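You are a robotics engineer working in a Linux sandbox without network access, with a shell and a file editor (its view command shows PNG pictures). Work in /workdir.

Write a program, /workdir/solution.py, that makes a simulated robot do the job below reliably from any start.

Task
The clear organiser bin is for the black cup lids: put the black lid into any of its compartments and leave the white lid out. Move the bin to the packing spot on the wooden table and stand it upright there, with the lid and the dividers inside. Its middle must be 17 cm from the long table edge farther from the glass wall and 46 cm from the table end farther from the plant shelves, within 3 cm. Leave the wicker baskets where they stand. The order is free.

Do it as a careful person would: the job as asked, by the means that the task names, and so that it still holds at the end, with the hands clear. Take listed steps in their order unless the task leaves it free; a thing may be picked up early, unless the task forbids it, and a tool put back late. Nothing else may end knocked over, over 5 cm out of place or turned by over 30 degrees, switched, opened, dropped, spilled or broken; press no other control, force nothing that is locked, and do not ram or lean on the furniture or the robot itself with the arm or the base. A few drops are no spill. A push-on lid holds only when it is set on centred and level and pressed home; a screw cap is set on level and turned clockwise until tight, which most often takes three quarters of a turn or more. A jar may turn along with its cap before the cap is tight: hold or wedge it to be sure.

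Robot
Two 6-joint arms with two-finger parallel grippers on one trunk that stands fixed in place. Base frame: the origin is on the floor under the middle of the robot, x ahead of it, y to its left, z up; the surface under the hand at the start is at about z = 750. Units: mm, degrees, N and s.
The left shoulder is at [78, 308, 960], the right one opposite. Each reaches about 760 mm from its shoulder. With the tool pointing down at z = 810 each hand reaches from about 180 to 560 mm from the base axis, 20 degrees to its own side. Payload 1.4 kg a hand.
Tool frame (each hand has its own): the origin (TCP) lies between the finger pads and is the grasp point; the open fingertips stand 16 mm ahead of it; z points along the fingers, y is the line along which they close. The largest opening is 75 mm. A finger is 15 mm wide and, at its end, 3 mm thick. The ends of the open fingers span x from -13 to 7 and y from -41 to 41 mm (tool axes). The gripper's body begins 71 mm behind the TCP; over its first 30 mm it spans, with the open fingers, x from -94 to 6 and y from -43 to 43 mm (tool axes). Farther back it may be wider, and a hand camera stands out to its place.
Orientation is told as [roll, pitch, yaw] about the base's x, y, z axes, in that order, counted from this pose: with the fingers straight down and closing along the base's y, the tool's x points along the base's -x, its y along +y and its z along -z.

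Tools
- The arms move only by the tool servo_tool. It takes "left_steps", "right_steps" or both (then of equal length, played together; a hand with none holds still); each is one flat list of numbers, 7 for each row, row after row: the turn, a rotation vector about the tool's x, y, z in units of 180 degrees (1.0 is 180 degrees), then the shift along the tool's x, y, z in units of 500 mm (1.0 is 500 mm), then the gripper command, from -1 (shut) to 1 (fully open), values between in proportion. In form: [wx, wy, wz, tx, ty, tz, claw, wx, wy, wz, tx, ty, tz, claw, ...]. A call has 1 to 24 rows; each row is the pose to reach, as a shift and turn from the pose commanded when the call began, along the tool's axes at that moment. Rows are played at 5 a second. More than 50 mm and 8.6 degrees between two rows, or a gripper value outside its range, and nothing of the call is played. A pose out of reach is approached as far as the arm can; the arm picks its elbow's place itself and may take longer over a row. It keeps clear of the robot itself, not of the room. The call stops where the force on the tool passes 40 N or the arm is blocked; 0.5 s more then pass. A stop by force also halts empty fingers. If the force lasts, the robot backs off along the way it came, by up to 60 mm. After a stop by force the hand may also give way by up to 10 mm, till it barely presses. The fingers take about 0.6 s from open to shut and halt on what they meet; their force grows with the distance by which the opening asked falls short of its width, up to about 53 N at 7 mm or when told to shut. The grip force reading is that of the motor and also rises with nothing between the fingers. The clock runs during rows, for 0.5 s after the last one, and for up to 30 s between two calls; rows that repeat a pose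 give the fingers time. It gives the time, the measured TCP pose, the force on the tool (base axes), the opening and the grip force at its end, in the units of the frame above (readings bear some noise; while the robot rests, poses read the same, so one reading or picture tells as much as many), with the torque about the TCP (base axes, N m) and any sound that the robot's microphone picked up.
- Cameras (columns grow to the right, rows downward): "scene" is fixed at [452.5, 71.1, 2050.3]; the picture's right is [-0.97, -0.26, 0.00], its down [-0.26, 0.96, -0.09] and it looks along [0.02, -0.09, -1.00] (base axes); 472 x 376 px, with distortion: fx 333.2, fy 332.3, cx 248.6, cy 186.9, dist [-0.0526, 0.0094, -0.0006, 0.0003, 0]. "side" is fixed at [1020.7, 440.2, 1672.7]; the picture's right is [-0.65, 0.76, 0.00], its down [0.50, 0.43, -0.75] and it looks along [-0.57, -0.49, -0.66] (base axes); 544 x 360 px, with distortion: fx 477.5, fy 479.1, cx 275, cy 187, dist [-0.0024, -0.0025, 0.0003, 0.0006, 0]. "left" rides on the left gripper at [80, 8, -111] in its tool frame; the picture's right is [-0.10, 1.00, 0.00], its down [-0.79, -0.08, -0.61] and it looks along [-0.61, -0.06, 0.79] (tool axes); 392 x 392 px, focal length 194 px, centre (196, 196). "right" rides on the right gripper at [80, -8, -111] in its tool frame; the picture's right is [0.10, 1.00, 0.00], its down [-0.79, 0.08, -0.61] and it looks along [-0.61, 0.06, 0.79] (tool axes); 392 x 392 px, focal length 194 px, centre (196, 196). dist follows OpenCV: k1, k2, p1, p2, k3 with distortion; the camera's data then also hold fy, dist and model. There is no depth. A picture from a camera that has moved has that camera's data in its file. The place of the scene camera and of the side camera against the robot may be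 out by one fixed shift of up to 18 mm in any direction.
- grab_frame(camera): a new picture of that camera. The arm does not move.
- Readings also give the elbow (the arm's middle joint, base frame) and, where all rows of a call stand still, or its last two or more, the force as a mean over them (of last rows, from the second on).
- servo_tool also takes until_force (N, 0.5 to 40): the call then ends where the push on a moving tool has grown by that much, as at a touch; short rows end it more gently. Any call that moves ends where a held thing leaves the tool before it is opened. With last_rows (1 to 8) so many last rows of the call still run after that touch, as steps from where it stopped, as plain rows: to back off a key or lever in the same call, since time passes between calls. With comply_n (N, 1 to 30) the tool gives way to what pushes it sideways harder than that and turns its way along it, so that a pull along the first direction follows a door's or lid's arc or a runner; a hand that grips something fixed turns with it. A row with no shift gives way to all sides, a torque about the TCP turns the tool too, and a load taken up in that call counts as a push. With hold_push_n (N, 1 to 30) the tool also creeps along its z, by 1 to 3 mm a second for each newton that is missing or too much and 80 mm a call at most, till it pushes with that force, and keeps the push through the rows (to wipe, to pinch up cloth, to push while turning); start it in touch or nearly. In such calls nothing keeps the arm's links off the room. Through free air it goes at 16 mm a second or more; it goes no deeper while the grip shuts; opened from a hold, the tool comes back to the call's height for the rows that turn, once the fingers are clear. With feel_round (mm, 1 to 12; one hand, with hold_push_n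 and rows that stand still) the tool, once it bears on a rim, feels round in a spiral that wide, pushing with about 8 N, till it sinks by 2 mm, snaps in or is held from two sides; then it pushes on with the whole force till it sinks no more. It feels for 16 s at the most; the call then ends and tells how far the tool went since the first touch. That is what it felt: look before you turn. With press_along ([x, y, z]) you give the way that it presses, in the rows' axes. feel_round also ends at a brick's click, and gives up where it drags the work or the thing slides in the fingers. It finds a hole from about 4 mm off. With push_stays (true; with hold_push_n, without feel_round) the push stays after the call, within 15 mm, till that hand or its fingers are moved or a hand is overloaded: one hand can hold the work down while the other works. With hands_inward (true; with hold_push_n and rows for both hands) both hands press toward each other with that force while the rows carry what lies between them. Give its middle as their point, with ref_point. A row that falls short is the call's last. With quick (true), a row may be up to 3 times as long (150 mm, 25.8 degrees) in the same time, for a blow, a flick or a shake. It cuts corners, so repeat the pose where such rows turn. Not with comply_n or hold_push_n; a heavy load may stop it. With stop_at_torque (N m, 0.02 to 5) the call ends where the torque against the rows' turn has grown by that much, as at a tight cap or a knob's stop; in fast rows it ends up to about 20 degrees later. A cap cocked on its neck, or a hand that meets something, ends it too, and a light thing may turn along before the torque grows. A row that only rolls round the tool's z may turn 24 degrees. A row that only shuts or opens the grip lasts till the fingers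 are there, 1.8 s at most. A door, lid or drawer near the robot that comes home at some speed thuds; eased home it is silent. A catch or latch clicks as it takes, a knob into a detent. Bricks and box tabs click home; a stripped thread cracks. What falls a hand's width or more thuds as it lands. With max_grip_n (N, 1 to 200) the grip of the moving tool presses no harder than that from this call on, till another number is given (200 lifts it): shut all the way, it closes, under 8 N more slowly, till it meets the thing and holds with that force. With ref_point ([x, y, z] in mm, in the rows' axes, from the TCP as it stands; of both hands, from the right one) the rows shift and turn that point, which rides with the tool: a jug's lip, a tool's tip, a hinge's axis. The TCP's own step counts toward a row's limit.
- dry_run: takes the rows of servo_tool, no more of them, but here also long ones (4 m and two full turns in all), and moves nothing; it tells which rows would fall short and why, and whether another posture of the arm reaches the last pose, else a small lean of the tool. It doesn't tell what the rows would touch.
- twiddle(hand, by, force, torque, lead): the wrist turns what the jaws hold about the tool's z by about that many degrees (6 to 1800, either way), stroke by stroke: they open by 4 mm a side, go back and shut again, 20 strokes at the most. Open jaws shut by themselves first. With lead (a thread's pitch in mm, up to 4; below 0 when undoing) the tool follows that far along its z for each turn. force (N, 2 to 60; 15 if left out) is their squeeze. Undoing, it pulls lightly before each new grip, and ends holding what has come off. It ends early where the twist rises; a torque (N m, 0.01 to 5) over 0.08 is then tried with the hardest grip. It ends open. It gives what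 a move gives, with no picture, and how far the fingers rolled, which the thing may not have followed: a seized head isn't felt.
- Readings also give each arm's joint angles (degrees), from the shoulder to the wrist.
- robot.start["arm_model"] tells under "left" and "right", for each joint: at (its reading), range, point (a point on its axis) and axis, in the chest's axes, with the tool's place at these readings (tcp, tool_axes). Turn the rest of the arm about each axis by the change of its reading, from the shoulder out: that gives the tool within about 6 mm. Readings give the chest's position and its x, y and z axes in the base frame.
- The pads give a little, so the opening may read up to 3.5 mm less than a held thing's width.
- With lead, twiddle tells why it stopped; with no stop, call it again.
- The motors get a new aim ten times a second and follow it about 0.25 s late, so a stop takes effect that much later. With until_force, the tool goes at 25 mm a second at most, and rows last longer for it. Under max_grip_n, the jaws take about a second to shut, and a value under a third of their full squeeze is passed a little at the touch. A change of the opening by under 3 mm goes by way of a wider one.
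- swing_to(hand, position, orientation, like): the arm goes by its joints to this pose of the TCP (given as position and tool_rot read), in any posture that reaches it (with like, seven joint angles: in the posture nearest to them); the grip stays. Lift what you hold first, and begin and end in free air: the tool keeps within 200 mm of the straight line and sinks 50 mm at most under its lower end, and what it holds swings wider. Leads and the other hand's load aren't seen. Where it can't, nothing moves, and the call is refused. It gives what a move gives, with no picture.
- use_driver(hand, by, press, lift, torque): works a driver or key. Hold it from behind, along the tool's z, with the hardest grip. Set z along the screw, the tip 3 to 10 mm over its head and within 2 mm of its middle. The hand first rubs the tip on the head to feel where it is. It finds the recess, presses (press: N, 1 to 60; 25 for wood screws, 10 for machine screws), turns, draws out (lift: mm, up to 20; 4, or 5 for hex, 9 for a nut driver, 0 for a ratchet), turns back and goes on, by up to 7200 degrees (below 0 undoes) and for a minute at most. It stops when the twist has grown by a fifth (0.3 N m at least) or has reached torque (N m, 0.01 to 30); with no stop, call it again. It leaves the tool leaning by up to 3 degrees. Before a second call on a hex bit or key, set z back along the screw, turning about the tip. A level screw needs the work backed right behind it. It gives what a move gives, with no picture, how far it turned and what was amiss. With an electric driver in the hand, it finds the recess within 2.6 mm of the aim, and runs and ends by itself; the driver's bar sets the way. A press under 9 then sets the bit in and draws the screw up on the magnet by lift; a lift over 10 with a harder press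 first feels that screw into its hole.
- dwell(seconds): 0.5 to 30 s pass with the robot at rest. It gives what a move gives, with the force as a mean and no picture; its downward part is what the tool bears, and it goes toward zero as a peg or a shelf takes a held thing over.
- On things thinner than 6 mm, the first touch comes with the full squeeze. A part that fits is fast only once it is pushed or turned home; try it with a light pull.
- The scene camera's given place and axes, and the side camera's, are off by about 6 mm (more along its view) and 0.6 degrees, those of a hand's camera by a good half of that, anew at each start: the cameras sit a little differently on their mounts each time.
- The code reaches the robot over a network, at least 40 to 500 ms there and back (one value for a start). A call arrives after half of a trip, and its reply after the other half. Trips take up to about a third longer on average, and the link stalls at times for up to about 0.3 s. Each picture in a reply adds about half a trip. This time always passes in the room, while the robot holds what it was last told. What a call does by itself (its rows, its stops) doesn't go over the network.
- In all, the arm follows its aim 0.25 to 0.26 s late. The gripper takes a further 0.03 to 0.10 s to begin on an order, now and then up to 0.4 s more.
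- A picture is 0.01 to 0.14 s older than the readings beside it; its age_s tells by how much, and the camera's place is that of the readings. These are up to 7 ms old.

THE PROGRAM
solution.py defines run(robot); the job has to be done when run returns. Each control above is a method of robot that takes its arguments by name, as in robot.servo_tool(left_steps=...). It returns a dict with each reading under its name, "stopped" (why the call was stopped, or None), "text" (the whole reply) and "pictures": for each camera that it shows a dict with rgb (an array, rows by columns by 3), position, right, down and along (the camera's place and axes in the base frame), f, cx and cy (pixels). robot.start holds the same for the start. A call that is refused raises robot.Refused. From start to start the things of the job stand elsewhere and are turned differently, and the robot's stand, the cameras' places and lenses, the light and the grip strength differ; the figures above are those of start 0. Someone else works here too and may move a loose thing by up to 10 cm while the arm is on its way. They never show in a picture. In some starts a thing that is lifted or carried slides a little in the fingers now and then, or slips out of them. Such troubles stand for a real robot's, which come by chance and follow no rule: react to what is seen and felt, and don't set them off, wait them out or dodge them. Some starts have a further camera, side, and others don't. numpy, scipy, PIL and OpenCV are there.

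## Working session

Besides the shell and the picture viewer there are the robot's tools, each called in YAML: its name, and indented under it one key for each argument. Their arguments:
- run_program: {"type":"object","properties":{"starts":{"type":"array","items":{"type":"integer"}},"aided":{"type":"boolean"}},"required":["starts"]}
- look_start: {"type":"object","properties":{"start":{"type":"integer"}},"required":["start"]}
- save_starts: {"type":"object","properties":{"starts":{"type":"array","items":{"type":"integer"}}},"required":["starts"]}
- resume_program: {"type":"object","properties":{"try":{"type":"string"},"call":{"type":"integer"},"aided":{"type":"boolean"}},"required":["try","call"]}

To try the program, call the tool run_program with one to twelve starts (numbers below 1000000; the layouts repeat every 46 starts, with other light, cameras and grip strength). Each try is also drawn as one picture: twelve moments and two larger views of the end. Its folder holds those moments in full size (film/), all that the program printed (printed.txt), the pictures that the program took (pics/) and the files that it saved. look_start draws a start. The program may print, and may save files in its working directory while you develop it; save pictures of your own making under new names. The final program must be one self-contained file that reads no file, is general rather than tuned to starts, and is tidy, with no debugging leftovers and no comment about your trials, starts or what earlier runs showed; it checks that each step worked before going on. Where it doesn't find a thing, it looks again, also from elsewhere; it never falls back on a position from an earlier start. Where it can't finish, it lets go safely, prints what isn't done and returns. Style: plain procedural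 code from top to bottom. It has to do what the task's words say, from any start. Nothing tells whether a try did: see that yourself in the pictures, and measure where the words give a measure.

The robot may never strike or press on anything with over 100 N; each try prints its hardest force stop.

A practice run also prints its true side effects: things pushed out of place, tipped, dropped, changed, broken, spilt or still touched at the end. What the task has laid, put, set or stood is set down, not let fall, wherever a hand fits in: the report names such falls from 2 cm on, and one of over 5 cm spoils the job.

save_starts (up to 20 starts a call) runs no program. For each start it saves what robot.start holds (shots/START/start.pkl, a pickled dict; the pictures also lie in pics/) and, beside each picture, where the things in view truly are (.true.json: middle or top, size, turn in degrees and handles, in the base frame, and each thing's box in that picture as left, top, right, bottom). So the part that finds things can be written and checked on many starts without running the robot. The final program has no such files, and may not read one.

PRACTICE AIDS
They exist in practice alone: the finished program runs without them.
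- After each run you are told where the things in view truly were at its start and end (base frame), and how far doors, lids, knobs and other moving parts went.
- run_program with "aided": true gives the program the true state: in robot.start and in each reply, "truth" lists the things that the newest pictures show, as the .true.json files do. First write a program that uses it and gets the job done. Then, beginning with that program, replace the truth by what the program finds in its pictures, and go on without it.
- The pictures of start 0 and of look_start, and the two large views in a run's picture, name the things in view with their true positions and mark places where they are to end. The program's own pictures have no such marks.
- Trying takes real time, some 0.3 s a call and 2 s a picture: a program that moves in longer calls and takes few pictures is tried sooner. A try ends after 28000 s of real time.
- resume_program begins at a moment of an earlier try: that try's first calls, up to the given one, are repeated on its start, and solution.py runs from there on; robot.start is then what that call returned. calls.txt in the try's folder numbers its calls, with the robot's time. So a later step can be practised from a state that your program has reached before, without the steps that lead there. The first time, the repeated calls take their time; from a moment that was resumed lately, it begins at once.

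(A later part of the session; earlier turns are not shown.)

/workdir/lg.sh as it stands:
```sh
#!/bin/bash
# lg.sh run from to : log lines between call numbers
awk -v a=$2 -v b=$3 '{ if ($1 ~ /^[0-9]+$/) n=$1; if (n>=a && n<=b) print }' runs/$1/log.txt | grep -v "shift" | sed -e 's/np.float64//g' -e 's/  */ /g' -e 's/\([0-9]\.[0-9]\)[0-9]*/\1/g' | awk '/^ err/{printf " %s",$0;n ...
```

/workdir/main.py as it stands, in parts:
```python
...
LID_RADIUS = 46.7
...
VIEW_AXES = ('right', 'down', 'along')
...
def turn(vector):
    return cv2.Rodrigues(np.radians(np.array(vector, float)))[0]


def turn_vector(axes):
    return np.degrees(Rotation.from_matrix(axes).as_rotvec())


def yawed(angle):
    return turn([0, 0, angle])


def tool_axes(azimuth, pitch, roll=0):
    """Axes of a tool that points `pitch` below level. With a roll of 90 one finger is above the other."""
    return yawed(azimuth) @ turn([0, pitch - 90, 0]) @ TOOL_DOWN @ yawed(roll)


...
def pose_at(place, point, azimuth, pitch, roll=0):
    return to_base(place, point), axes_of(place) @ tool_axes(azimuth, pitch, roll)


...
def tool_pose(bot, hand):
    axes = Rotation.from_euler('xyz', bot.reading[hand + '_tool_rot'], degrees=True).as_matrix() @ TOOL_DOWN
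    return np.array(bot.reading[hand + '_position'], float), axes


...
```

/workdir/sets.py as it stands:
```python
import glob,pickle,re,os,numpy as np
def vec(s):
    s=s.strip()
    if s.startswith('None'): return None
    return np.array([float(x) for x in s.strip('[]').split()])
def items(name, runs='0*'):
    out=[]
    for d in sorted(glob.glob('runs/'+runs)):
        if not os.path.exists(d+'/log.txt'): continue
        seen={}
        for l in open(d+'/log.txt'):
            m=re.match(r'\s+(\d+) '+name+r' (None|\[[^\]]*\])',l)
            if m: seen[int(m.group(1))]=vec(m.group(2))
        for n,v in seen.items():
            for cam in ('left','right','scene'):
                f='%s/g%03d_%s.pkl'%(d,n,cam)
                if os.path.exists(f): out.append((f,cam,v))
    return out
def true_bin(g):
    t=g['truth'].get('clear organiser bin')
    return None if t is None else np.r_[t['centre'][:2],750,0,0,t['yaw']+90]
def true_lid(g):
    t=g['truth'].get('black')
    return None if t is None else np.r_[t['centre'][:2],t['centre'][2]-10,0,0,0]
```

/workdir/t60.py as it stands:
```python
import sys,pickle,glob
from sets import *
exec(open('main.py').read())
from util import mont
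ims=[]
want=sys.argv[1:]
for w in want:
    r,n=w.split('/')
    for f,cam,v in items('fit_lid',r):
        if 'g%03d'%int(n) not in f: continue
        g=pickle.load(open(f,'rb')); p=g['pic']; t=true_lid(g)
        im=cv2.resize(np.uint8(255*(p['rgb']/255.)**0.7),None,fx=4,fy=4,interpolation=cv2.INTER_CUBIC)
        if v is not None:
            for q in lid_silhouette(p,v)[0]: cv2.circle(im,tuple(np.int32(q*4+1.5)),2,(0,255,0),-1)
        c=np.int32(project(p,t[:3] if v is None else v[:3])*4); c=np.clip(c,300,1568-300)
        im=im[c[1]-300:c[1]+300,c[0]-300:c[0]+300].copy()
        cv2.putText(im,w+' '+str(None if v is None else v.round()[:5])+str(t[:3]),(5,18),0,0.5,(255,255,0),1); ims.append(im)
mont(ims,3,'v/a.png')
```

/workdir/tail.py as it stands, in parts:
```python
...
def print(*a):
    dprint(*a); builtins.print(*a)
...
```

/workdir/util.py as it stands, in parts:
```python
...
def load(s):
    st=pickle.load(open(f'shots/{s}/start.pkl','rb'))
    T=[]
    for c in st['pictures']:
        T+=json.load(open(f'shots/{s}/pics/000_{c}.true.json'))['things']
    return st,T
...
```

run_program:
  starts: [9,12,14,2,8,13]
  aided: true

```text
start 9: the program ran to its end; ended at 77 s after 56 calls; force stops 0; side effects: black lid is still touched; picture: runs/026_start9/film.png
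truly, at the start (base frame, mm): cup lid middle [212.0, 594.0, 863.0], turned -45.0 degrees; clear organiser bin middle [587.0, 8.0, 838.0], turned -45.0 degrees; wooden table top [403.0, 544.0, 750.0], turned -45.0 degrees; short divider middle [544.0, 49.0, 818.0], turned 45.0 degrees; long divider middle [584.0, 4.0, 818.0], turned -45.0 degrees; short divider middle [629.0, -36.0, 818.0], turned 45.0 degrees; large basket lid middle [212.0, 707.0, 849.0], turned -45.0 degrees
truly, at the end (base frame, mm): cup lid middle [259.0, 610.0, 904.0], turned -49.0 degrees; clear organiser bin middle [587.0, 8.0, 838.0], turned -45.0 degrees; wooden table top [403.0, 544.0, 750.0], turned -45.0 degrees; large basket lid middle [213.0, 708.0, 849.0], turned -45.0 degrees; large lidded basket middle [212.0, 707.0, 797.0], turned -45.0 degrees; cup lid middle [28.0, 566.0, 759.0], turned -45.0 degrees; short divider middle [629.0, -36.0, 818.0], turned 45.0 degrees; long divider middle [584.0, 4.0, 818.0], turned -45.0 degrees; short divider middle [544.0, 49.0, 818.0], turned 45.0 degrees
SEQ 15 10 [17.4, 17.4, 17.4, 17.4, 17.4, 17.3, 17.4, 17.4, 17.4, 17.3, 17.3, 11.1, 11.0, 11.0, 11.0, 11.0, 10.1, 10.1, 9.3]

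start 12: the program ran to its end; ended at 66 s after 54 calls; force stops 0; side effects: black lid is still touched; picture: runs/026_start12/film.png
truly, at the start (base frame, mm): cup lid middle [520.0, 220.0, 863.0], turned -90.0 degrees; clear organiser bin middle [595.0, -125.0, 838.0], turned -90.0 degrees; wooden table top [620.0, 50.0, 750.0], turned -90.0 degrees; large basket lid middle [600.0, 300.0, 849.0], turned -90.0 degrees; large lidded basket middle [600.0, 300.0, 797.0], turned -90.0 degrees; short divider middle [593.0, -185.0, 818.0], turned 0.0 degrees; long divider middle [590.0, -125.0, 818.0], turned -90.0 degrees; cup lid middle [370.0, 566.0, 759.0], turned -90.0 degrees; short divider middle [593.0, -65.0, 818.0], turned 0.0 degrees
truly, at the end (base frame, mm): cup lid middle [560.0, 210.0, 918.0], turned -71.0 degrees; clear organiser bin middle [595.0, -125.0, 838.0], turned -90.0 degrees; wooden table top [620.0, 50.0, 750.0], turned -90.0 degrees; large basket lid middle [609.0, 299.0, 849.0], turned -88.0 degrees; large lidded basket middle [607.0, 299.0, 797.0], turned -88.0 degrees; short divider middle [593.0, -185.0, 818.0], turned 0.0 degrees; long divider middle [590.0, -125.0, 818.0], turned -90.0 degrees; short divider middle [593.0, -65.0, 818.0], turned 0.0 degrees
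SEQ 15 0 [17.7, 13.4, 13.4, 13.4, 13.4, 13.4, 13.4, 13.4, 13.4, 13.3, 13.3, 13.3, 13.3, 13.3, 13.3, 13.3, 13.3, 13.3, 13.3]

start 14: the program ran to its end; ended at 74 s after 55 calls; force stops 0; side effects: black lid is still touched; picture: runs/026_start14/film.png
truly, at the start (base frame, mm): cup lid middle [570.0, 170.0, 863.0], turned -90.0 degrees; clear organiser bin middle [608.0, -270.0, 838.0], turned -90.0 degrees; wooden table top [670.0, 0.0, 750.0], turned -90.0 degrees; long divider middle [603.0, -270.0, 818.0], turned -90.0 degrees; short divider middle [606.0, -330.0, 818.0], turned 0.0 degrees; short divider middle [606.0, -210.0, 818.0], turned 0.0 degrees; cup lid middle [420.0, 513.0, 759.0], turned -90.0 degrees; large basket lid middle [650.0, 250.0, 849.0], turned -90.0 degrees; large lidded basket middle [650.0, 250.0, 797.0], turned -90.0 degrees
truly, at the end (base frame, mm): cup lid middle [631.0, 149.0, 918.0], turned -82.0 degrees; clear organiser bin middle [608.0, -270.0, 838.0], turned -90.0 degrees; wooden table top [670.0, 0.0, 750.0], turned -90.0 degrees; large basket lid middle [650.0, 250.0, 849.0], turned -90.0 degrees; large lidded basket middle [650.0, 250.0, 797.0], turned -90.0 degrees; long divider middle [603.0, -270.0, 818.0], turned -90.0 degrees; short divider middle [606.0, -330.0, 818.0], turned 0.0 degrees; short divider middle [606.0, -210.0, 818.0], turned 0.0 degrees; cup lid middle [420.0, 513.0, 759.0], turned -90.0 degrees
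SEQ 0 0 [17.9, 17.9, 17.9, 17.4, 17.4, 17.4, 17.4, 17.4, 17.4, 17.4, 17.4, 17.3, 17.3, 12.3, 12.2, 12.2, 12.2, 12.2, 12.2]

start 2: the program ran to its end; ended at 71 s after 57 calls; force stops 0; side effects: black lid is still touched; picture: runs/026_start2/film.png
truly, at the start (base frame, mm): cup lid middle [570.0, 220.0, 863.0], turned -90.0 degrees; clear organiser bin middle [620.0, -140.0, 838.0], turned -90.0 degrees; wooden table top [670.0, 50.0, 750.0], turned -90.0 degrees; cup lid middle [469.0, 470.0, 759.0], turned -90.0 degrees; large basket lid middle [650.0, 300.0, 849.0], turned -90.0 degrees; short divider middle [618.0, -200.0, 818.0], turned 0.0 degrees; large lidded basket middle [650.0, 300.0, 797.0], turned -90.0 degrees; long divider middle [615.0, -140.0, 818.0], turned -90.0 degrees; short divider middle [618.0, -80.0, 818.0], turned 0.0 degrees
truly, at the end (base frame, mm): cup lid middle [646.0, 187.0, 907.0], turned -98.0 degrees; clear organiser bin middle [620.0, -140.0, 838.0], turned -90.0 degrees; wooden table top [670.0, 50.0, 750.0], turned -90.0 degrees; large basket lid middle [662.0, 300.0, 849.0], turned -88.0 degrees; large lidded basket middle [659.0, 299.0, 797.0], turned -88.0 degrees; short divider middle [618.0, -200.0, 818.0], turned 0.0 degrees; long divider middle [615.0, -140.0, 818.0], turned -90.0 degrees; short divider middle [618.0, -80.0, 818.0], turned 0.0 degrees; cup lid middle [469.0, 470.0, 759.0], turned -90.0 degrees
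SEQ 0 0 [13.5, 13.4, 13.4, 12.4, 12.4, 12.4, 12.2, 12.1, 12.1, 12.1, 9.9, 8.8, 8.8, 8.8, 8.8, 8.7, 8.7, 7.0, 7.0]

start 8: the program ran to its end; ended at 75 s after 55 calls; force stops 0; side effects: black lid is still touched; picture: runs/026_start8/film.png
truly, at the start (base frame, mm): cup lid middle [620.0, 220.0, 863.0], turned -90.0 degrees; clear organiser bin middle [642.0, -361.0, 838.0], turned -90.0 degrees; wooden table top [720.0, 50.0, 750.0], turned -90.0 degrees; cup lid middle [470.0, 328.0, 759.0], turned -90.0 degrees; short divider middle [640.0, -301.0, 818.0], turned 0.0 degrees; long divider middle [637.0, -361.0, 818.0], turned -90.0 degrees; short divider middle [640.0, -421.0, 818.0], turned 0.0 degrees; large basket lid middle [700.0, 300.0, 849.0], turned -90.0 degrees; large lidded basket middle [700.0, 300.0, 797.0], turned -90.0 degrees
truly, at the end (base frame, mm): cup lid middle [660.0, 198.0, 907.0], turned -105.0 degrees; clear organiser bin middle [642.0, -361.0, 838.0], turned -90.0 degrees; wooden table top [720.0, 50.0, 750.0], turned -90.0 degrees; large basket lid middle [701.0, 300.0, 849.0], turned -90.0 degrees; large lidded basket middle [700.0, 300.0, 797.0], turned -90.0 degrees; short divider middle [640.0, -301.0, 818.0], turned 0.0 degrees; long divider middle [637.0, -361.0, 818.0], turned -90.0 degrees; cup lid middle [470.0, 328.0, 759.0], turned -90.0 degrees; short divider middle [640.0, -421.0, 818.0], turned 0.0 degrees
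SEQ 0 0 [17.6, 8.6, 8.5, 8.5, 8.5, 8.5, 8.5, 8.5, 8.5, 8.5, 8.5, 2.7, 2.7, 2.7, 2.7, 2.7, 2.7, 2.7, 2.7]

start 13: the program ran to its end; ended at 111 s after 77 calls; force stops 0; side effects: none; picture: runs/026_start13/film.png
truly, at the start (base frame, mm): cup lid middle [620.0, 270.0, 863.0], turned -90.0 degrees; clear organiser bin middle [538.0, -100.0, 838.0], turned -90.0 degrees; short divider middle [536.0, -160.0, 818.0], turned 0.0 degrees; long divider middle [533.0, -100.0, 818.0], turned -90.0 degrees; cup lid middle [434.0, 520.0, 759.0], turned -90.0 degrees; short divider middle [536.0, -40.0, 818.0], turned 0.0 degrees; large basket lid middle [700.0, 350.0, 849.0], turned -90.0 degrees; large lidded basket middle [700.0, 350.0, 797.0], turned -90.0 degrees
truly, at the end (base frame, mm): cup lid middle [626.0, 271.0, 863.0], turned -78.0 degrees; clear organiser bin middle [538.0, -100.0, 838.0], turned -90.0 degrees; large basket lid middle [700.0, 350.0, 849.0], turned -90.0 degrees; short divider middle [536.0, -160.0, 818.0], turned 0.0 degrees; large lidded basket middle [700.0, 350.0, 797.0], turned -90.0 degrees; long divider middle [533.0, -100.0, 818.0], turned -90.0 degrees; short divider middle [536.0, -40.0, 818.0], turned 0.0 degrees; cup lid middle [434.0, 520.0, 759.0], turned -90.0 degrees
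```

```bash
cd /workdir && ./lg.sh 026_start13 0 42
```

```text
 TRUE black [620.0, 270.0, 863.0] yaw -90.0 tilt 0 [853.0, 872.0]
 TRUE clear organiser bin [538.0, -100.0, 838.0] yaw -90.0 tilt 0 [750.0, 926.0]
 TRUE large basket lid [700.0, 350.0, 849.0] yaw -90.0 tilt 0 [845.0, 853.0]
 TRUE large lidded basket [700.0, 350.0, 797.0] yaw -90.0 tilt 0 [750.0, 845.0]
 2 2s move left 5 p [391.6, 298.1, 998.1] F [-0.2, 0.5, -2.1] open 75.3 0.1 q [ 0 25 70 86 90 0]   err [-1.7 -1.5 -1.9] [ 0. 0.4 -0.1]
 4 7s swing left 14 p [540.7, 270.7, 987.7] F [0.2, -0.3, 0.1] open 75.3 0.0 q [ 10 22 83 46 95 -81]   err [ 0.7 0.7 -3.9] [-0.4 1. 0.2]
 5 find_lid [620. 274. 825. 0. 0. 0.]
 5 fit_lid [617.6 274.3 831.8 1. 2.9 0. ]
 5 find_cover_edge ((29.0), (-0.9))
 7 11s swing left 5 p [636.1, 275.2, 898.8] F [-11.5, 1.3, -0.9] open 0.0 39.8 q [ 8 45 68 36 95 -84]   err [-6.3 0.5 1.1] [-0.1 0.7 0.4]
 TRUE black [692.0, 265.0, 863.0] yaw -88.0 tilt 0 [853.0, 872.0]
 8 fit_lid None
setback the lid is not where it was
 9 14s set_fingers left 4 p [640.2, 274.7, 901.3] F [-1.5, 0.7, 1.0] open 75.4 0.0 q [ 8 45 68 35 95 -84] 
 11 17s move left 5 p [642.6, 274.8, 998.0] F [-5.0, 0.6, -1.5] open 75.4 0.0 q [ 8 48 42 59 95 -84]   err [ 2.4 0.1 -2. ] [0. 0. 0.]
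 13 19s swing left 2 p [612.1, 268.0, 982.9] F [8.6, -0.2, 1.9] open 75.4 0.0 q [ 9 40 56 54 95 -82]   err [ 0.1 3. -8.7] [0.2 0.6 0.1]
 14 find_lid [688. 270. 840. 0. 0. 0.]
 14 fit_lid [690.6 267.7 834.1 1.2 3. 0. ]
 14 find_cover_edge ((101.0), (1.0))
 16 23s swing left 5 p [722.1, 265.9, 904.0] F [-1.1, -0.9, 2.5] open 0.0 39.4 q [ 8 57 55 21 97 -84]   err [ 3.3 -2.9 7. ] [-0.7 -0.6 -0.2]
 17 fit_lid [698.5 272.4 840.6 1.8 4.1 1. ]
 18 26s move left 6 p [748.8, 274.6, 865.6] F [1.3, -0.4, -0.1] open 0.0 39.7 q [ 8 74 29 32 97 -86]   err [-2.9 0.4 -6.7] [ 0.1 1.3 -0.1]
 19 fit_lid None
setback the lid is not where it was
 20 29s set_fingers left 4 p [764.9, 273.9, 895.3] F [10.1, -1.4, 3.4] open 75.0 0.0 q [ 8 74 25 30 98 -86] 
 22 32s move left 6 p [762.3, 273.5, 981.4] F [-5.6, 1.1, -3.2] open 75.0 0.0 q [ 8 62 36 24 98 -86]   err [ -2.6 -0.4 -18.6] [0.1 2.1 0.1]
 24 34s swing left 6 p [613.6, 267.2, 979.5] F [0.9, 0.6, -2.1] open 75.0 0.0 q [ 9 41 56 54 95 -82]   err [ 1.6 2.2 -12.1] [0.4 0.8 0.1]
 TRUE black [678.0, 266.0, 863.0] yaw -88.0 tilt 0 [853.0, 872.0]
 25 find_lid [676. 270. 840. 0. 0. 0.]
 25 fit_lid [677.4 268.7 834.8 0.7 2.5 0. ]
 25 find_cover_edge ((91.0), (-1.9))
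 27 39s swing left 5 p [702.1, 268.6, 906.2] F [-5.6, 0.8, 1.0] open 0.0 40.6 q [ 8 54 58 25 94 -86]   err [-1.3 -0.6 7.2] [-0.2 -0.6 0.2]
 28 fit_lid [683.6 272.2 839.9 1.7 3.4 -2. ]
 29 42s move left 6 p [735.2, 272.0, 880.1] F [-4.0, 1.2, 0.9] open 0.0 40.2 q [ 7 68 36 34 95 -87]   err [0.5 0.6 6.8] [-0.1 -0.7 0.1]
 30 fit_lid [687.7 272.2 843.2 1.8 3.6 -2. ]
 31 44s move left 2 p [736.4, 270.7, 862.1] F [-2.0, -0.4, 1.3] open 0.0 39.9 q [ 7 71 33 35 95 -87]   err [-1.5 -1.2 1.7] [-0.1 0.4 0.1]
 32 fit_lid [690.7 270.1 844.7 2. 3.7 -2. ]
 33 47s move left 4 p [726.7, 269.5, 878.4] F [4.6, 0.0, 0.4] open 0.0 40.3 q [ 8 61 52 22 96 -87]   err [10.6 -1.1 14.9] [-0.2 -3.8 0.1]
 TRUE black [660.0, 268.0, 863.0] yaw -88.0 tilt 0 [853.0, 872.0]
 34 fit_lid [669.8 270.5 846.3 2. 3.8 -2. ]
 35 50s move left 5 p [694.1, 269.2, 864.4] F [7.9, -1.3, -1.2] open 0.0 39.7 q [ 8 55 64 20 95 -87]   err [ 2.9 -1.9 -0.9] [-0.1 -0.3 -0. ]
 TRUE black [646.0, 268.0, 863.0] yaw -88.0 tilt 0 [853.0, 872.0]
 36 fit_lid [653.7 270.8 844.8 1.9 3.9 -2. ]
 37 52s move left 5 p [671.1, 271.9, 866.7] F [9.1, -1.5, -1.3] open 0.0 40.2 q [ 8 49 76 14 95 -87]   err [5. 0.1 2.3] [-0. -0.8 -0.1]
 TRUE black [628.0, 270.0, 863.0] yaw -88.0 tilt 0 [853.0, 872.0]
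 38 fit_lid [634.4 272.8 843.2 1.9 3.9 -2. ]
 39 55s move left 4 p [654.1, 274.0, 868.5] F [5.2, -0.2, 0.7] open 0.0 40.2 q [ 8 44 84 9 96 -87]   err [6. 0.3 5.8] [-0.1 -1.7 0. ]
 TRUE black [615.0, 272.0, 863.0] yaw -88.0 tilt 0 [853.0, 872.0]
 40 fit_lid [621.4 274.6 842. 1.9 3.9 -2. ]
 41 57s move left 2 p [650.0, 275.6, 868.5] F [6.3, -1.1, 0.1] open 0.0 40.0 q [ 8 44 85 8 95 -87]   err [6.9 0.3 7.5] [-0.2 -1.8 0. ]
 TRUE black [611.0, 272.0, 863.0] yaw -88.0 tilt 0 [853.0, 872.0]
 42 fit_lid [617.5 276. 841.5 2. 4.1 -2. ]
```

```bash
cd /workdir && ./lg.sh 026_start2 17 38; ./lg.sh 026_start12 17 36
```

```text
 17 18s move left 2 p [602.9, 214.3, 883.5] F [-6.5, 2.2, 0.9] open 0.2 42.6 q [ 17 39 85 21 101 -75]   err [0.2 0.8 2.1] [ 0.1 -0.2 0. ]
 18 20s move left 5 p [597.6, 213.6, 920.8] F [0.2, 0.4, -1.9] open 0.2 41.7 q [ 17 36 81 29 101 -74]   err [-1. 0.1 -5.5] [0.1 0.7 0.1]
 20 22s swing left 5 p [477.9, 206.8, 992.2] F [6.1, -2.2, 1.9] open 74.4 0.2 q [ 22 12 96 43 102 -69]   err [ 2.2 -0.8 -2.6] [-0.3 0.2 -0.4]
 21 find_lid [566. 212. 870. 0. 0. 0.]
 21 fit_lid [569.7 209.4 865.2 -0.7 -0.9 0. ]
 21 find_cover_edge ((17.0), (2.0))
 22 choose_grip namespace(azimuth=0, pitch=20, inset=(24.0))
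 23 26s swing left 7 p [499.5, 206.5, 956.0] F [2.5, -2.3, 0.4] open 74.4 0.1 q [ 27 11 137 -36 117 -79]   err [ 1.7 0.1 -3.9] [-0.1 0.7 0.2]
 24 fit_lid [558.3 210.6 870.8 -1.5 -2.8 2. ]
 25 28s move left 3 p [484.5, 207.5, 908.5] F [0.5, 0.9, 2.4] open 74.4 0.1 q [ 28 21 145 -55 118 -79]   err [-0.7 -0.6 0.2] [0. 0.2 0.1]
 26 fit_lid [553.7 212.1 872. -2. -3.5 2. ]
 27 30s move left 4 p [511.6, 210.4, 901.0] F [-2.4, 0.8, 2.2] open 74.4 0.2 q [ 25 26 140 -58 115 -80]   err [-0. -0.4 -0.1] [ 0.1 -0.2 -0.1]
 28 fit_lid [553.1 214.4 871.1 -1.9 -4.1 2. ]
 29 32s move left 4 p [525.1, 213.2, 897.8] F [-1.9, 0.2, 3.1] open 74.4 0.1 q [ 24 29 137 -59 114 -81]   err [ 0. -0.1 1.2] [ 0.1 -0. 0.1]
 30 fit_lid [567. 208.3 868. -1.5 -2.9 2. ]
 31 35s pinch_lid left 10 p [539.3, 206.5, 903.3] F [-0.6, 0.7, -3.9] open 28.2 0.1 q [ 24 29 133 -53 114 -80] 
 32 37s set_fingers left 4 p [542.6, 206.1, 908.9] F [0.8, -0.9, -1.7] open 17.5 26.8 q [ 24 29 132 -53 114 -80] 
 33 38s move left 5 p [542.5, 206.4, 955.3] F [-1.9, 0.9, -1.2] open 13.5 27.1 q [ 24 20 130 -41 114 -80]   err [-0.1 0.3 -3.6] [ 0.2 0.6 -0.1]
carry 0 0
 35 40s move left 5 p [596.7, 311.6, 936.7] F [-4.9, -1.0, 4.0] open 13.4 25.9 q [ 6 40 128 -79 98 -89]   err [-0.4 0.4 1.6] [-0.1 -0.1 -0.1]
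 36 42s move left 5 p [596.2, 190.5, 946.2] F [-2.7, 1.0, -0.2] open 13.4 26.5 q [ 23 42 120 -73 115 -90]   err [-0.9 -0.7 1.1] [-0.3 -0.4 0.1]
 37 44s move left 5 p [596.9, 311.7, 949.9] F [4.4, -1.3, -4.2] open 12.4 26.9 q [ 6 37 128 -75 98 -90]   err [-0.2 0.5 -5.2] [0.4 0.9 0.4]
 TRUE black [643.0, 310.0, 907.0] yaw -92.0 tilt 35 [868.0, 945.0]
 TRUE large basket lid [662.0, 299.0, 849.0] yaw -88.0 tilt 0 [845.0, 853.0]
 TRUE large lidded basket [659.0, 299.0, 797.0] yaw -88.0 tilt 0 [750.0, 845.0]


 17 16s move left 1 p [557.9, 225.8, 867.3] F [-5.0, 2.2, 0.1] open 0.0 43.3 q [ 16 33 97 19 100 -77]   err [-0.4 -0.1 1. ] [-0.1 -0.2 -0.1]
 18 18s move left 5 p [557.1, 225.8, 907.5] F [1.6, 1.0, -1.9] open 0.0 43.1 q [ 16 30 92 29 100 -77]   err [-0.6 1. -3.9] [ 0.1 0.7 -0.1]
 20 20s swing left 5 p [444.8, 218.0, 990.5] F [6.2, -1.6, 2.6] open 74.8 0.0 q [ 23 7 101 47 101 -70]   err [ 4.6 -2.9 1.5] [-0.3 -0.2 -0.2]
 21 find_lid [512. 220. 825. 0. 0. 0.]
 21 fit_lid [509.4 221.8 837.3 0.6 2. 0. ]
 21 find_cover_edge ((18.0), (3.4e-07))
 22 choose_grip namespace(azimuth=0, pitch=20, inset=(25.0))
 23 24s swing left 7 p [440.3, 219.0, 934.2] F [1.2, -0.7, 1.5] open 74.8 0.0 q [ 29 3 152 -39 117 -78]   err [ 1.8 -1.4 -1.8] [-0.2 0.4 -0.1]
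 24 fit_lid [518. 222.1 839.2 2. 4.3 0. ]
 25 26s move left 3 p [449.1, 221.4, 883.6] F [-1.2, -0.9, 3.2] open 74.8 0.0 q [ 28 16 152 -51 116 -79]   err [ 0.1 1.8 -2. ] [-0.1 0.2 0.1]
 26 fit_lid [517.8 224.1 842.5 1.8 3.2 0. ]
 27 28s move left 5 p [478.5, 221.6, 876.6] F [0.1, -2.0, 3.8] open 74.8 0.0 q [ 25 23 147 -54 113 -81]   err [ 0.2 -0.4 -0. ] [-0.2 -0.1 -0.2]
 28 fit_lid [517.5 224.4 844.1 1.3 3.1 0. ]
 29 30s move left 4 p [490.4, 223.5, 871.1] F [-3.0, 0.8, 0.4] open 74.8 0.1 q [ 24 26 144 -54 112 -82]   err [-1.5 0.8 -2.2] [ 0.3 0.3 -0.1]
 30 fit_lid [531.1 217.4 840.4 1.7 4.7 0. ]
 31 33s pinch_lid left 10 p [507.3, 214.2, 879.8] F [-1.0, 1.4, -2.9] open 28.0 0.1 q [ 24 25 138 -46 112 -81] 
 32 35s set_fingers left 4 p [511.6, 213.5, 886.6] F [1.0, -0.7, -0.5] open 17.6 25.4 q [ 24 25 138 -48 112 -81] 
 33 36s move left 5 p [510.0, 214.8, 935.1] F [-0.2, 0.0, -2.5] open 17.7 26.4 q [ 24 14 136 -35 112 -81]   err [-1.6 1.3 -1.5] [0.1 0.2 0.1]
carry 15 0
 35 39s move left 4 p [540.2, 321.2, 905.1] F [-2.2, 0.4, 3.9] open 13.4 27.6 q [ 11 42 136 -86 116 -90]   err [-1.6 0.1 -1.5] [0.1 0.6 0.1]
 TRUE black [558.0, 329.0, 894.0] yaw -70.0 tilt 25 [862.0, 927.0]
 TRUE large basket lid [609.0, 299.0, 849.0] yaw -88.0 tilt 0 [845.0, 853.0]
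 TRUE large lidded basket [607.0, 299.0, 797.0] yaw -88.0 tilt 0 [750.0, 845.0]
```

```bash
cd /workdir && python t60.py 026_start2/28 026_start2/30 026_start12/30 026_start12/28 026_start13/19 026_start13/17
```

```text
(no output)
```

View /workdir/v/a.png

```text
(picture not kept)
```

```bash
cd /workdir && ./lg.sh 026_start13 43 80 | cut -c1-170
```

```text
 43 60s move left 5 p [665.2, 275.1, 860.8] F [-7.6, 0.4, 1.2] open 0.0 40.2 q [ 8 48 78 13 95 -87]   err [ 0.3 -0.7 2.3] [-0. -0.1 0.2]
 44 62s move left 5 p [664.4, 274.1, 897.8] F [-0.7, -0.4, -2.3] open 0.0 39.8 q [ 8 46 73 22 95 -87]   err [-0.7 -0.2 -5.8] [ 0.1 0.8 -0. ]
 46 64s swing left 5 p [550.0, 274.3, 981.6] F [7.1, -1.1, 1.5] open 75.1 0.1 q [ 10 27 76 52 95 -84]   err [ 2.5 0.3 -3.8] [ 0.1 0.5 -0.1]
 47 find_lid [604. 278. 840. 0. 0. 0.]
 47 fit_lid [607.5 276.4 834.2 1. 2.5 0. ]
 47 find_cover_edge ((18.0), (4.3e-07))
 48 choose_grip namespace(azimuth=0, pitch=20, inset=(25.0))
 49 69s swing left 7 p [539.3, 274.9, 929.3] F [2.7, 0.1, -0.2] open 75.1 0.1 q [ 12 17 135 -38 101 -86]   err [ 2.2 0.3 -4.3] [-0.1 0.6 -0.1]
 50 fit_lid [619. 276.6 829.9 2.2 4.8 0. ]
 51 71s move left 3 p [548.2, 274.1, 876.5] F [-2.8, -0.2, 2.6] open 75.1 0.1 q [ 12 29 134 -47 102 -87]   err [-2.2 0.2 -0.4] [-0.1 0.1 -0.2]
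 52 fit_lid [622.8 276.4 830.4 2.6 4.7 0. ]
 53 74s move left 5 p [583.8, 274.9, 868.0] F [-6.7, 0.4, 1.7] open 75.1 0.2 q [ 11 35 125 -46 101 -88]   err [-0.4 1. 2.5] [-0.2 -0.4 0.1]
 54 fit_lid [623.3 276.1 832.3 2.8 4.4 0. ]
 55 77s move left 4 p [599.0, 274.0, 863.6] F [-1.8, 0.5, 0.9] open 75.1 0.1 q [ 11 38 121 -44 101 -88]   err [0.7 0.3 1.5] [-0.3 -0.2 0.1]
 56 fit_lid [622.9 276.4 834.2 2.9 4.2 0. ]
 57 81s pinch_lid left 10 p [596.0, 272.7, 869.5] F [-1.4, 0.3, -1.1] open 28.0 0.1 q [ 11 36 121 -42 101 -88] 
 58 84s set_fingers left 4 p [599.0, 272.8, 874.8] F [0.1, 0.6, -0.6] open 17.8 26.1 q [ 11 36 121 -43 101 -88] 
 59 86s move left 5 p [602.6, 271.8, 930.0] F [6.0, -1.1, -2.7] open 2.7 52.5 q [ 11 28 119 -34 101 -89]   err [ 3.6 -1. 5.2] [-0.1 -1.1 -0.1]
setback the lid is not in the fingers
 60 88s set_fingers left 4 p [600.9, 272.4, 926.8] F [2.5, -0.9, -1.9] open 74.8 0.0 q [ 11 28 119 -33 101 -89] 
 62 90s move left 4 p [600.7, 273.3, 995.9] F [-0.7, -0.2, -4.1] open 74.8 0.1 q [ 11 19 113 -17 101 -89]   err [-0.2 0.9 -4.1] [0.1 0.5 0. ]
 64 93s swing left 6 p [531.9, 272.3, 990.6] F [-3.1, 0.6, -3.9] open 74.8 0.1 q [ 11 19 87 44 96 -81]   err [ 0.9 0.3 -1. ] [ 0.6 -0. 0. ]
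 TRUE black [667.0, 271.0, 863.0] yaw -77.0 tilt 180 [853.0, 872.0]
 65 find_lid [664. 278. 840. 0. 0. 0.]
 65 fit_lid [679.9 269. 822. 1. 2.8 0. ]
 65 find_cover_edge ((90.0), (-1.9))
 67 98s swing left 7 p [705.3, 268.9, 890.8] F [-10.3, 0.2, 0.0] open 18.9 0.1 q [ 8 56 57 25 95 -86]   err [-0.9 -0.2 4.7] [ 0.2 -0.2 0.2]
 68 fit_lid [673.1 269.2 846.8 0.2 4.2 -2. ]
 69 101s move left 3 p [726.6, 271.4, 882.8] F [5.9, -0.6, 0.6] open 0.0 0.1 q [ 7 65 40 34 93 -86]   err [1.9 2.1 3.4] [-0.2 -0.1 0. ]
 70 fit_lid [672.8 270. 846.7 0.3 4.3 -2. ]
 71 103s move left 2 p [725.6, 269.2, 872.2] F [0.3, -0.9, 0.7] open 0.0 0.0 q [ 7 65 44 30 94 -86]   err [ 2.3 -1. 8.8] [-0.1 -0.7 -0.1]
 72 fit_lid [682. 268.5 848.9 0.4 4.1 -2. ]
 73 105s move left 3 p [708.1, 270.2, 862.2] F [7.9, 0.0, -0.9] open 0.0 0.1 q [ 7 59 56 24 94 -86]   err [ 0.6 0.7 -5.3] [ 0. 0.1 -0.2]
 TRUE black [651.0, 270.0, 875.0] yaw -77.0 tilt 159 [845.0, 906.0]
 74 fit_lid None
setback the lid is not where it was
 75 108s set_fingers left 4 p [719.9, 270.0, 887.4] F [3.5, -0.2, 2.0] open 74.7 0.0 q [ 8 58 56 21 95 -86] 
 77 111s move left 6 p [716.8, 270.2, 983.8] F [-4.9, 1.2, -3.1] open 75.0 0.1 q [ 8 48 59 20 96 -87]   err [ -3.1 0.2 -16.2] [0.3 1.5 0.1]
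```

```bash
cd /workdir && cat > t61.py <<'EOF'
import sys,pickle,glob
from sets import *
exec(open('main.py').read())
np.set_printoptions(precision=1,suppress=True,linewidth=200)
for pat in sys.argv[1:]:
  for f in sorted(glob.glob('runs/'+pat+'/g*_left.pkl')):
    g=pickle.load(open(f,'rb')); p=g['pic']; bot=SimpleNamespace(reading=g['reading'])
    pos,ax=tool_pose(bot,'left'); m=g['mount']['left']
    cp=pos+ax@(m['position']+g['shift']['left']); 
    R=np.array([p[k] for k in VIEW_AXES]).T; R0=ax@np.array([m[k] for k in VIEW_AXES]).T
    d=p['position']-cp; r=turn_vector(R@R0.T)
    if np.linalg.norm(d)>2: print(f[5:], 'moved', d, r, 'age', p.get('age_s'), 'elbow', g['reading']['left_joint angles'][3])
print([k for k in p])
EOF
python t61.py 026_start13 026_start2 025_start5 025_start4; sed -n 17,22p runs/026_start13/calls.txt | cut -c1-300
```

```text
026_start13/g008_left.pkl moved [2.1 0.9 0.9] [ 0.2 -0.4 -0.3] age 0.03 elbow 68.2
026_start13/g014_left.pkl moved [-0.5  0.7 -4.5] [ 0.1  0.9 -0.1] age 0.048 elbow 56.5
026_start13/g019_left.pkl moved [2.2 0.4 1. ] [-0.1 -0.8  0. ] age 0.029 elbow 29.3
026_start13/g034_left.pkl moved [ -5.4   1.3 -10.5] [ 0.4  3.3 -0. ] age 0.044 elbow 51.7
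025_start5/g013_left.pkl moved [  2.2  -1.3 -10.2] [ 0.6  1.6 -0. ] age 0.098 elbow 26.7
025_start5/g023_left.pkl moved [-2.5  1.2  5.2] [-0.1 -0.7  0.1] age 0.117 elbow 54.4
025_start4/g018_left.pkl moved [  0.8  -0.6 -13.3] [0.2 1.3 0. ] age 0.031 elbow 31.2
025_start4/g034_left.pkl moved [ 2.9 -1.   0.1] [ 0.1 -0.5 -0. ] age 0.041 elbow 34.4
025_start4/g036_left.pkl moved [-3.8 -0.7 -9.7] [ 0.1  2.3 -0. ] age 0.028 elbow 49.3
['position', 'right', 'down', 'along', 'f', 'cx', 'cy', 'age_s', 'rgb', 'hidden']
17 23.4 s grab_frame
18 26.2 s servo_tool
19 26.6 s grab_frame
20 29.2 s servo_tool
21 29.7 s dry_run
22 31.8 s servo_tool
```

```bash
cd /workdir && cat > t62.py <<'EOF'
import sys
exec(open('main.py').read())
np.set_printoptions(precision=1,suppress=True,linewidth=200)
zs=np.array([16,1,-18,-31,-45,-60.]); xl=np.array([-4,-20,-40,-56,-94,-94.])
def hand_points(op):
    P=[]
    for z in np.arange(16,-61,-2.):
        th=np.interp(-z,[-16,-2.4,8.5,25,62],[3.8,6.2,8.4,15,29]); x0=np.interp(-z,-zs,xl)
        for x in np.r_[np.arange(7,x0,-3.),x0]:
            for y in (0,th/2,th):
                for s in (-1,1): P.append((x,s*(op/2+y),z))
    for z in (-60,-71,-85,-100):
        for x in np.arange(-94,7,4.):
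            for y in np.linspace(-43,43,9): P.append((x,y,z))
    for x in np.arange(6,101,5.):
        for y in (-14,8,30):
            for z in (-98,-111,-130): P.append((x,y,z))
    return np.array(P)
def clear(pose,op):
    Q=pose[0]+hand_points(op)@pose[1].T; out={}
    def wall(name,d,top):  # lateral distance d, height over top
        h=Q[:,2]-top; out[name]=np.where(h>0,np.hypot(d,h),np.where(np.abs(d)<2.5,h,np.abs(d))).min()
    top=np.interp(Q[:,0],[-140,-122,-118,-100,-72,-41],[-999,60,85,113,129,131])
    wall('div+',Q[:,1]-61,top); wall('div-',Q[:,1]+61,top)
    wall('front',Q[:,0]+123.5,74); wall('long',Q[:,0]+5,131)
    top=np.interp(Q[:,0],[-140,-124,-123.5,-112.5,-93,-69,-48],[-999,0,74,116,146,169,176]); yy=np.interp(Q[:,0],[-123.5,-112,-93,-48],[172,189,194,196])
    wall('side',Q[:,1]-yy,top)
    return out
def pose(comp,az,pitch,lean,depth,op,xm=-62,off=-4,h=0):
    point=np.array([xm,comp,4])+yawed(az)@[34,0,0]; stand=np.r_[point,0,0,az]
    rim=2*LID_RADIUS*turn([0,lean,0])@[-1,0,0]+[0,-off,h]
    return pose_at(stand,rim+tool_axes(0,pitch,90)@[0,op/2,depth],0,pitch,90)
if __name__=='__main__':
  for depth,sag in ((9,0),(27,10),(27,22)):
    for comp in (124,134,2):
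      for az in (-10,-20,-30):
        print(depth,sag,comp,az,end=' | ')
        for pitch in (35,45,54,65):
            c=clear(pose(comp,az,pitch,pitch+sag,depth,30),30); k=min(c,key=c.get); print('%d: %5.0f %-6s'%(pitch,c[k],k),end=' ')
        print()
EOF
python t62.py
```

```text
9 0 124 -10 | 35:   -22 front  45:    -4 front  54:    -2 div+   65:    -6 div+   
9 0 124 -20 | 35:   -22 front  45:    -5 front  54:     6 div+   65:    -3 div+   
9 0 124 -30 | 35:   -22 front  45:    -5 front  54:     7 side   65:     1 div+   
9 0 134 -10 | 35:   -22 front  45:    -4 front  54:     4 div+   65:    -2 div+   
9 0 134 -20 | 35:   -22 front  45:    -5 front  54:    11 front  65:     3 div+   
9 0 134 -30 | 35:   -37 side   45:   -18 side   54:     5 side   65:     4 side   
9 0 2 -10 | 35:   -22 front  45:    -4 front  54:    -2 div-   65:    -6 div-   
9 0 2 -20 | 35:   -22 front  45:    -5 front  54:     6 div-   65:    -3 div-   
9 0 2 -30 | 35:   -22 front  45:    -5 front  54:    10 front  65:     1 div-   
27 10 124 -10 | 35:   -16 div+   45:   -24 div+   54:   -27 div+   65:   -63 long   
27 10 124 -20 | 35:   -16 front  45:    -9 div+   54:   -18 div+   65:   -63 long   
27 10 124 -30 | 35:   -17 front  45:    -8 side   54:   -16 side   65:   -62 long   
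27 10 134 -10 | 35:   -14 front  45:   -13 div+   54:   -22 div+   65:   -63 long   
27 10 134 -20 | 35:   -16 front  45:    -2 div+   54:   -10 div+   65:   -63 long   
27 10 134 -30 | 35:   -30 side   45:    -6 side   54:   -13 side   65:   -62 long   
27 10 2 -10 | 35:   -16 div-   45:   -24 div-   54:   -27 div-   65:   -63 long   
27 10 2 -20 | 35:   -16 front  45:    -9 div-   54:   -18 div-   65:   -63 long   
27 10 2 -30 | 35:   -17 front  45:    -2 front  54:   -12 div-   65:   -62 long   
27 22 124 -10 | 35:   -25 div+   45:   -33 div+   54:   -52 long   65:   -38 long   
27 22 124 -20 | 35:    -3 div+   45:   -18 div+   54:   -54 long   65:   -47 long   
27 22 124 -30 | 35:    -4 side   45:   -16 side   54:   -54 long   65:   -55 long   
27 22 134 -10 | 35:   -15 div+   45:   -27 div+   54:   -52 long   65:   -38 long   
27 22 134 -20 | 35:    -2 front  45:    -9 div+   54:   -54 long   65:   -47 long   
27 22 134 -30 | 35:    -2 front  45:   -13 side   54:   -54 long   65:   -55 long   
27 22 2 -10 | 35:   -25 div-   45:   -33 div-   54:   -52 long   65:   -38 long   
27 22 2 -20 | 35:    -3 div-   45:   -18 div-   54:   -54 long   65:   -47 long   
27 22 2 -30 | 35:    -2 front  45:    -5 div-   54:   -54 long   65:   -55 long   
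```

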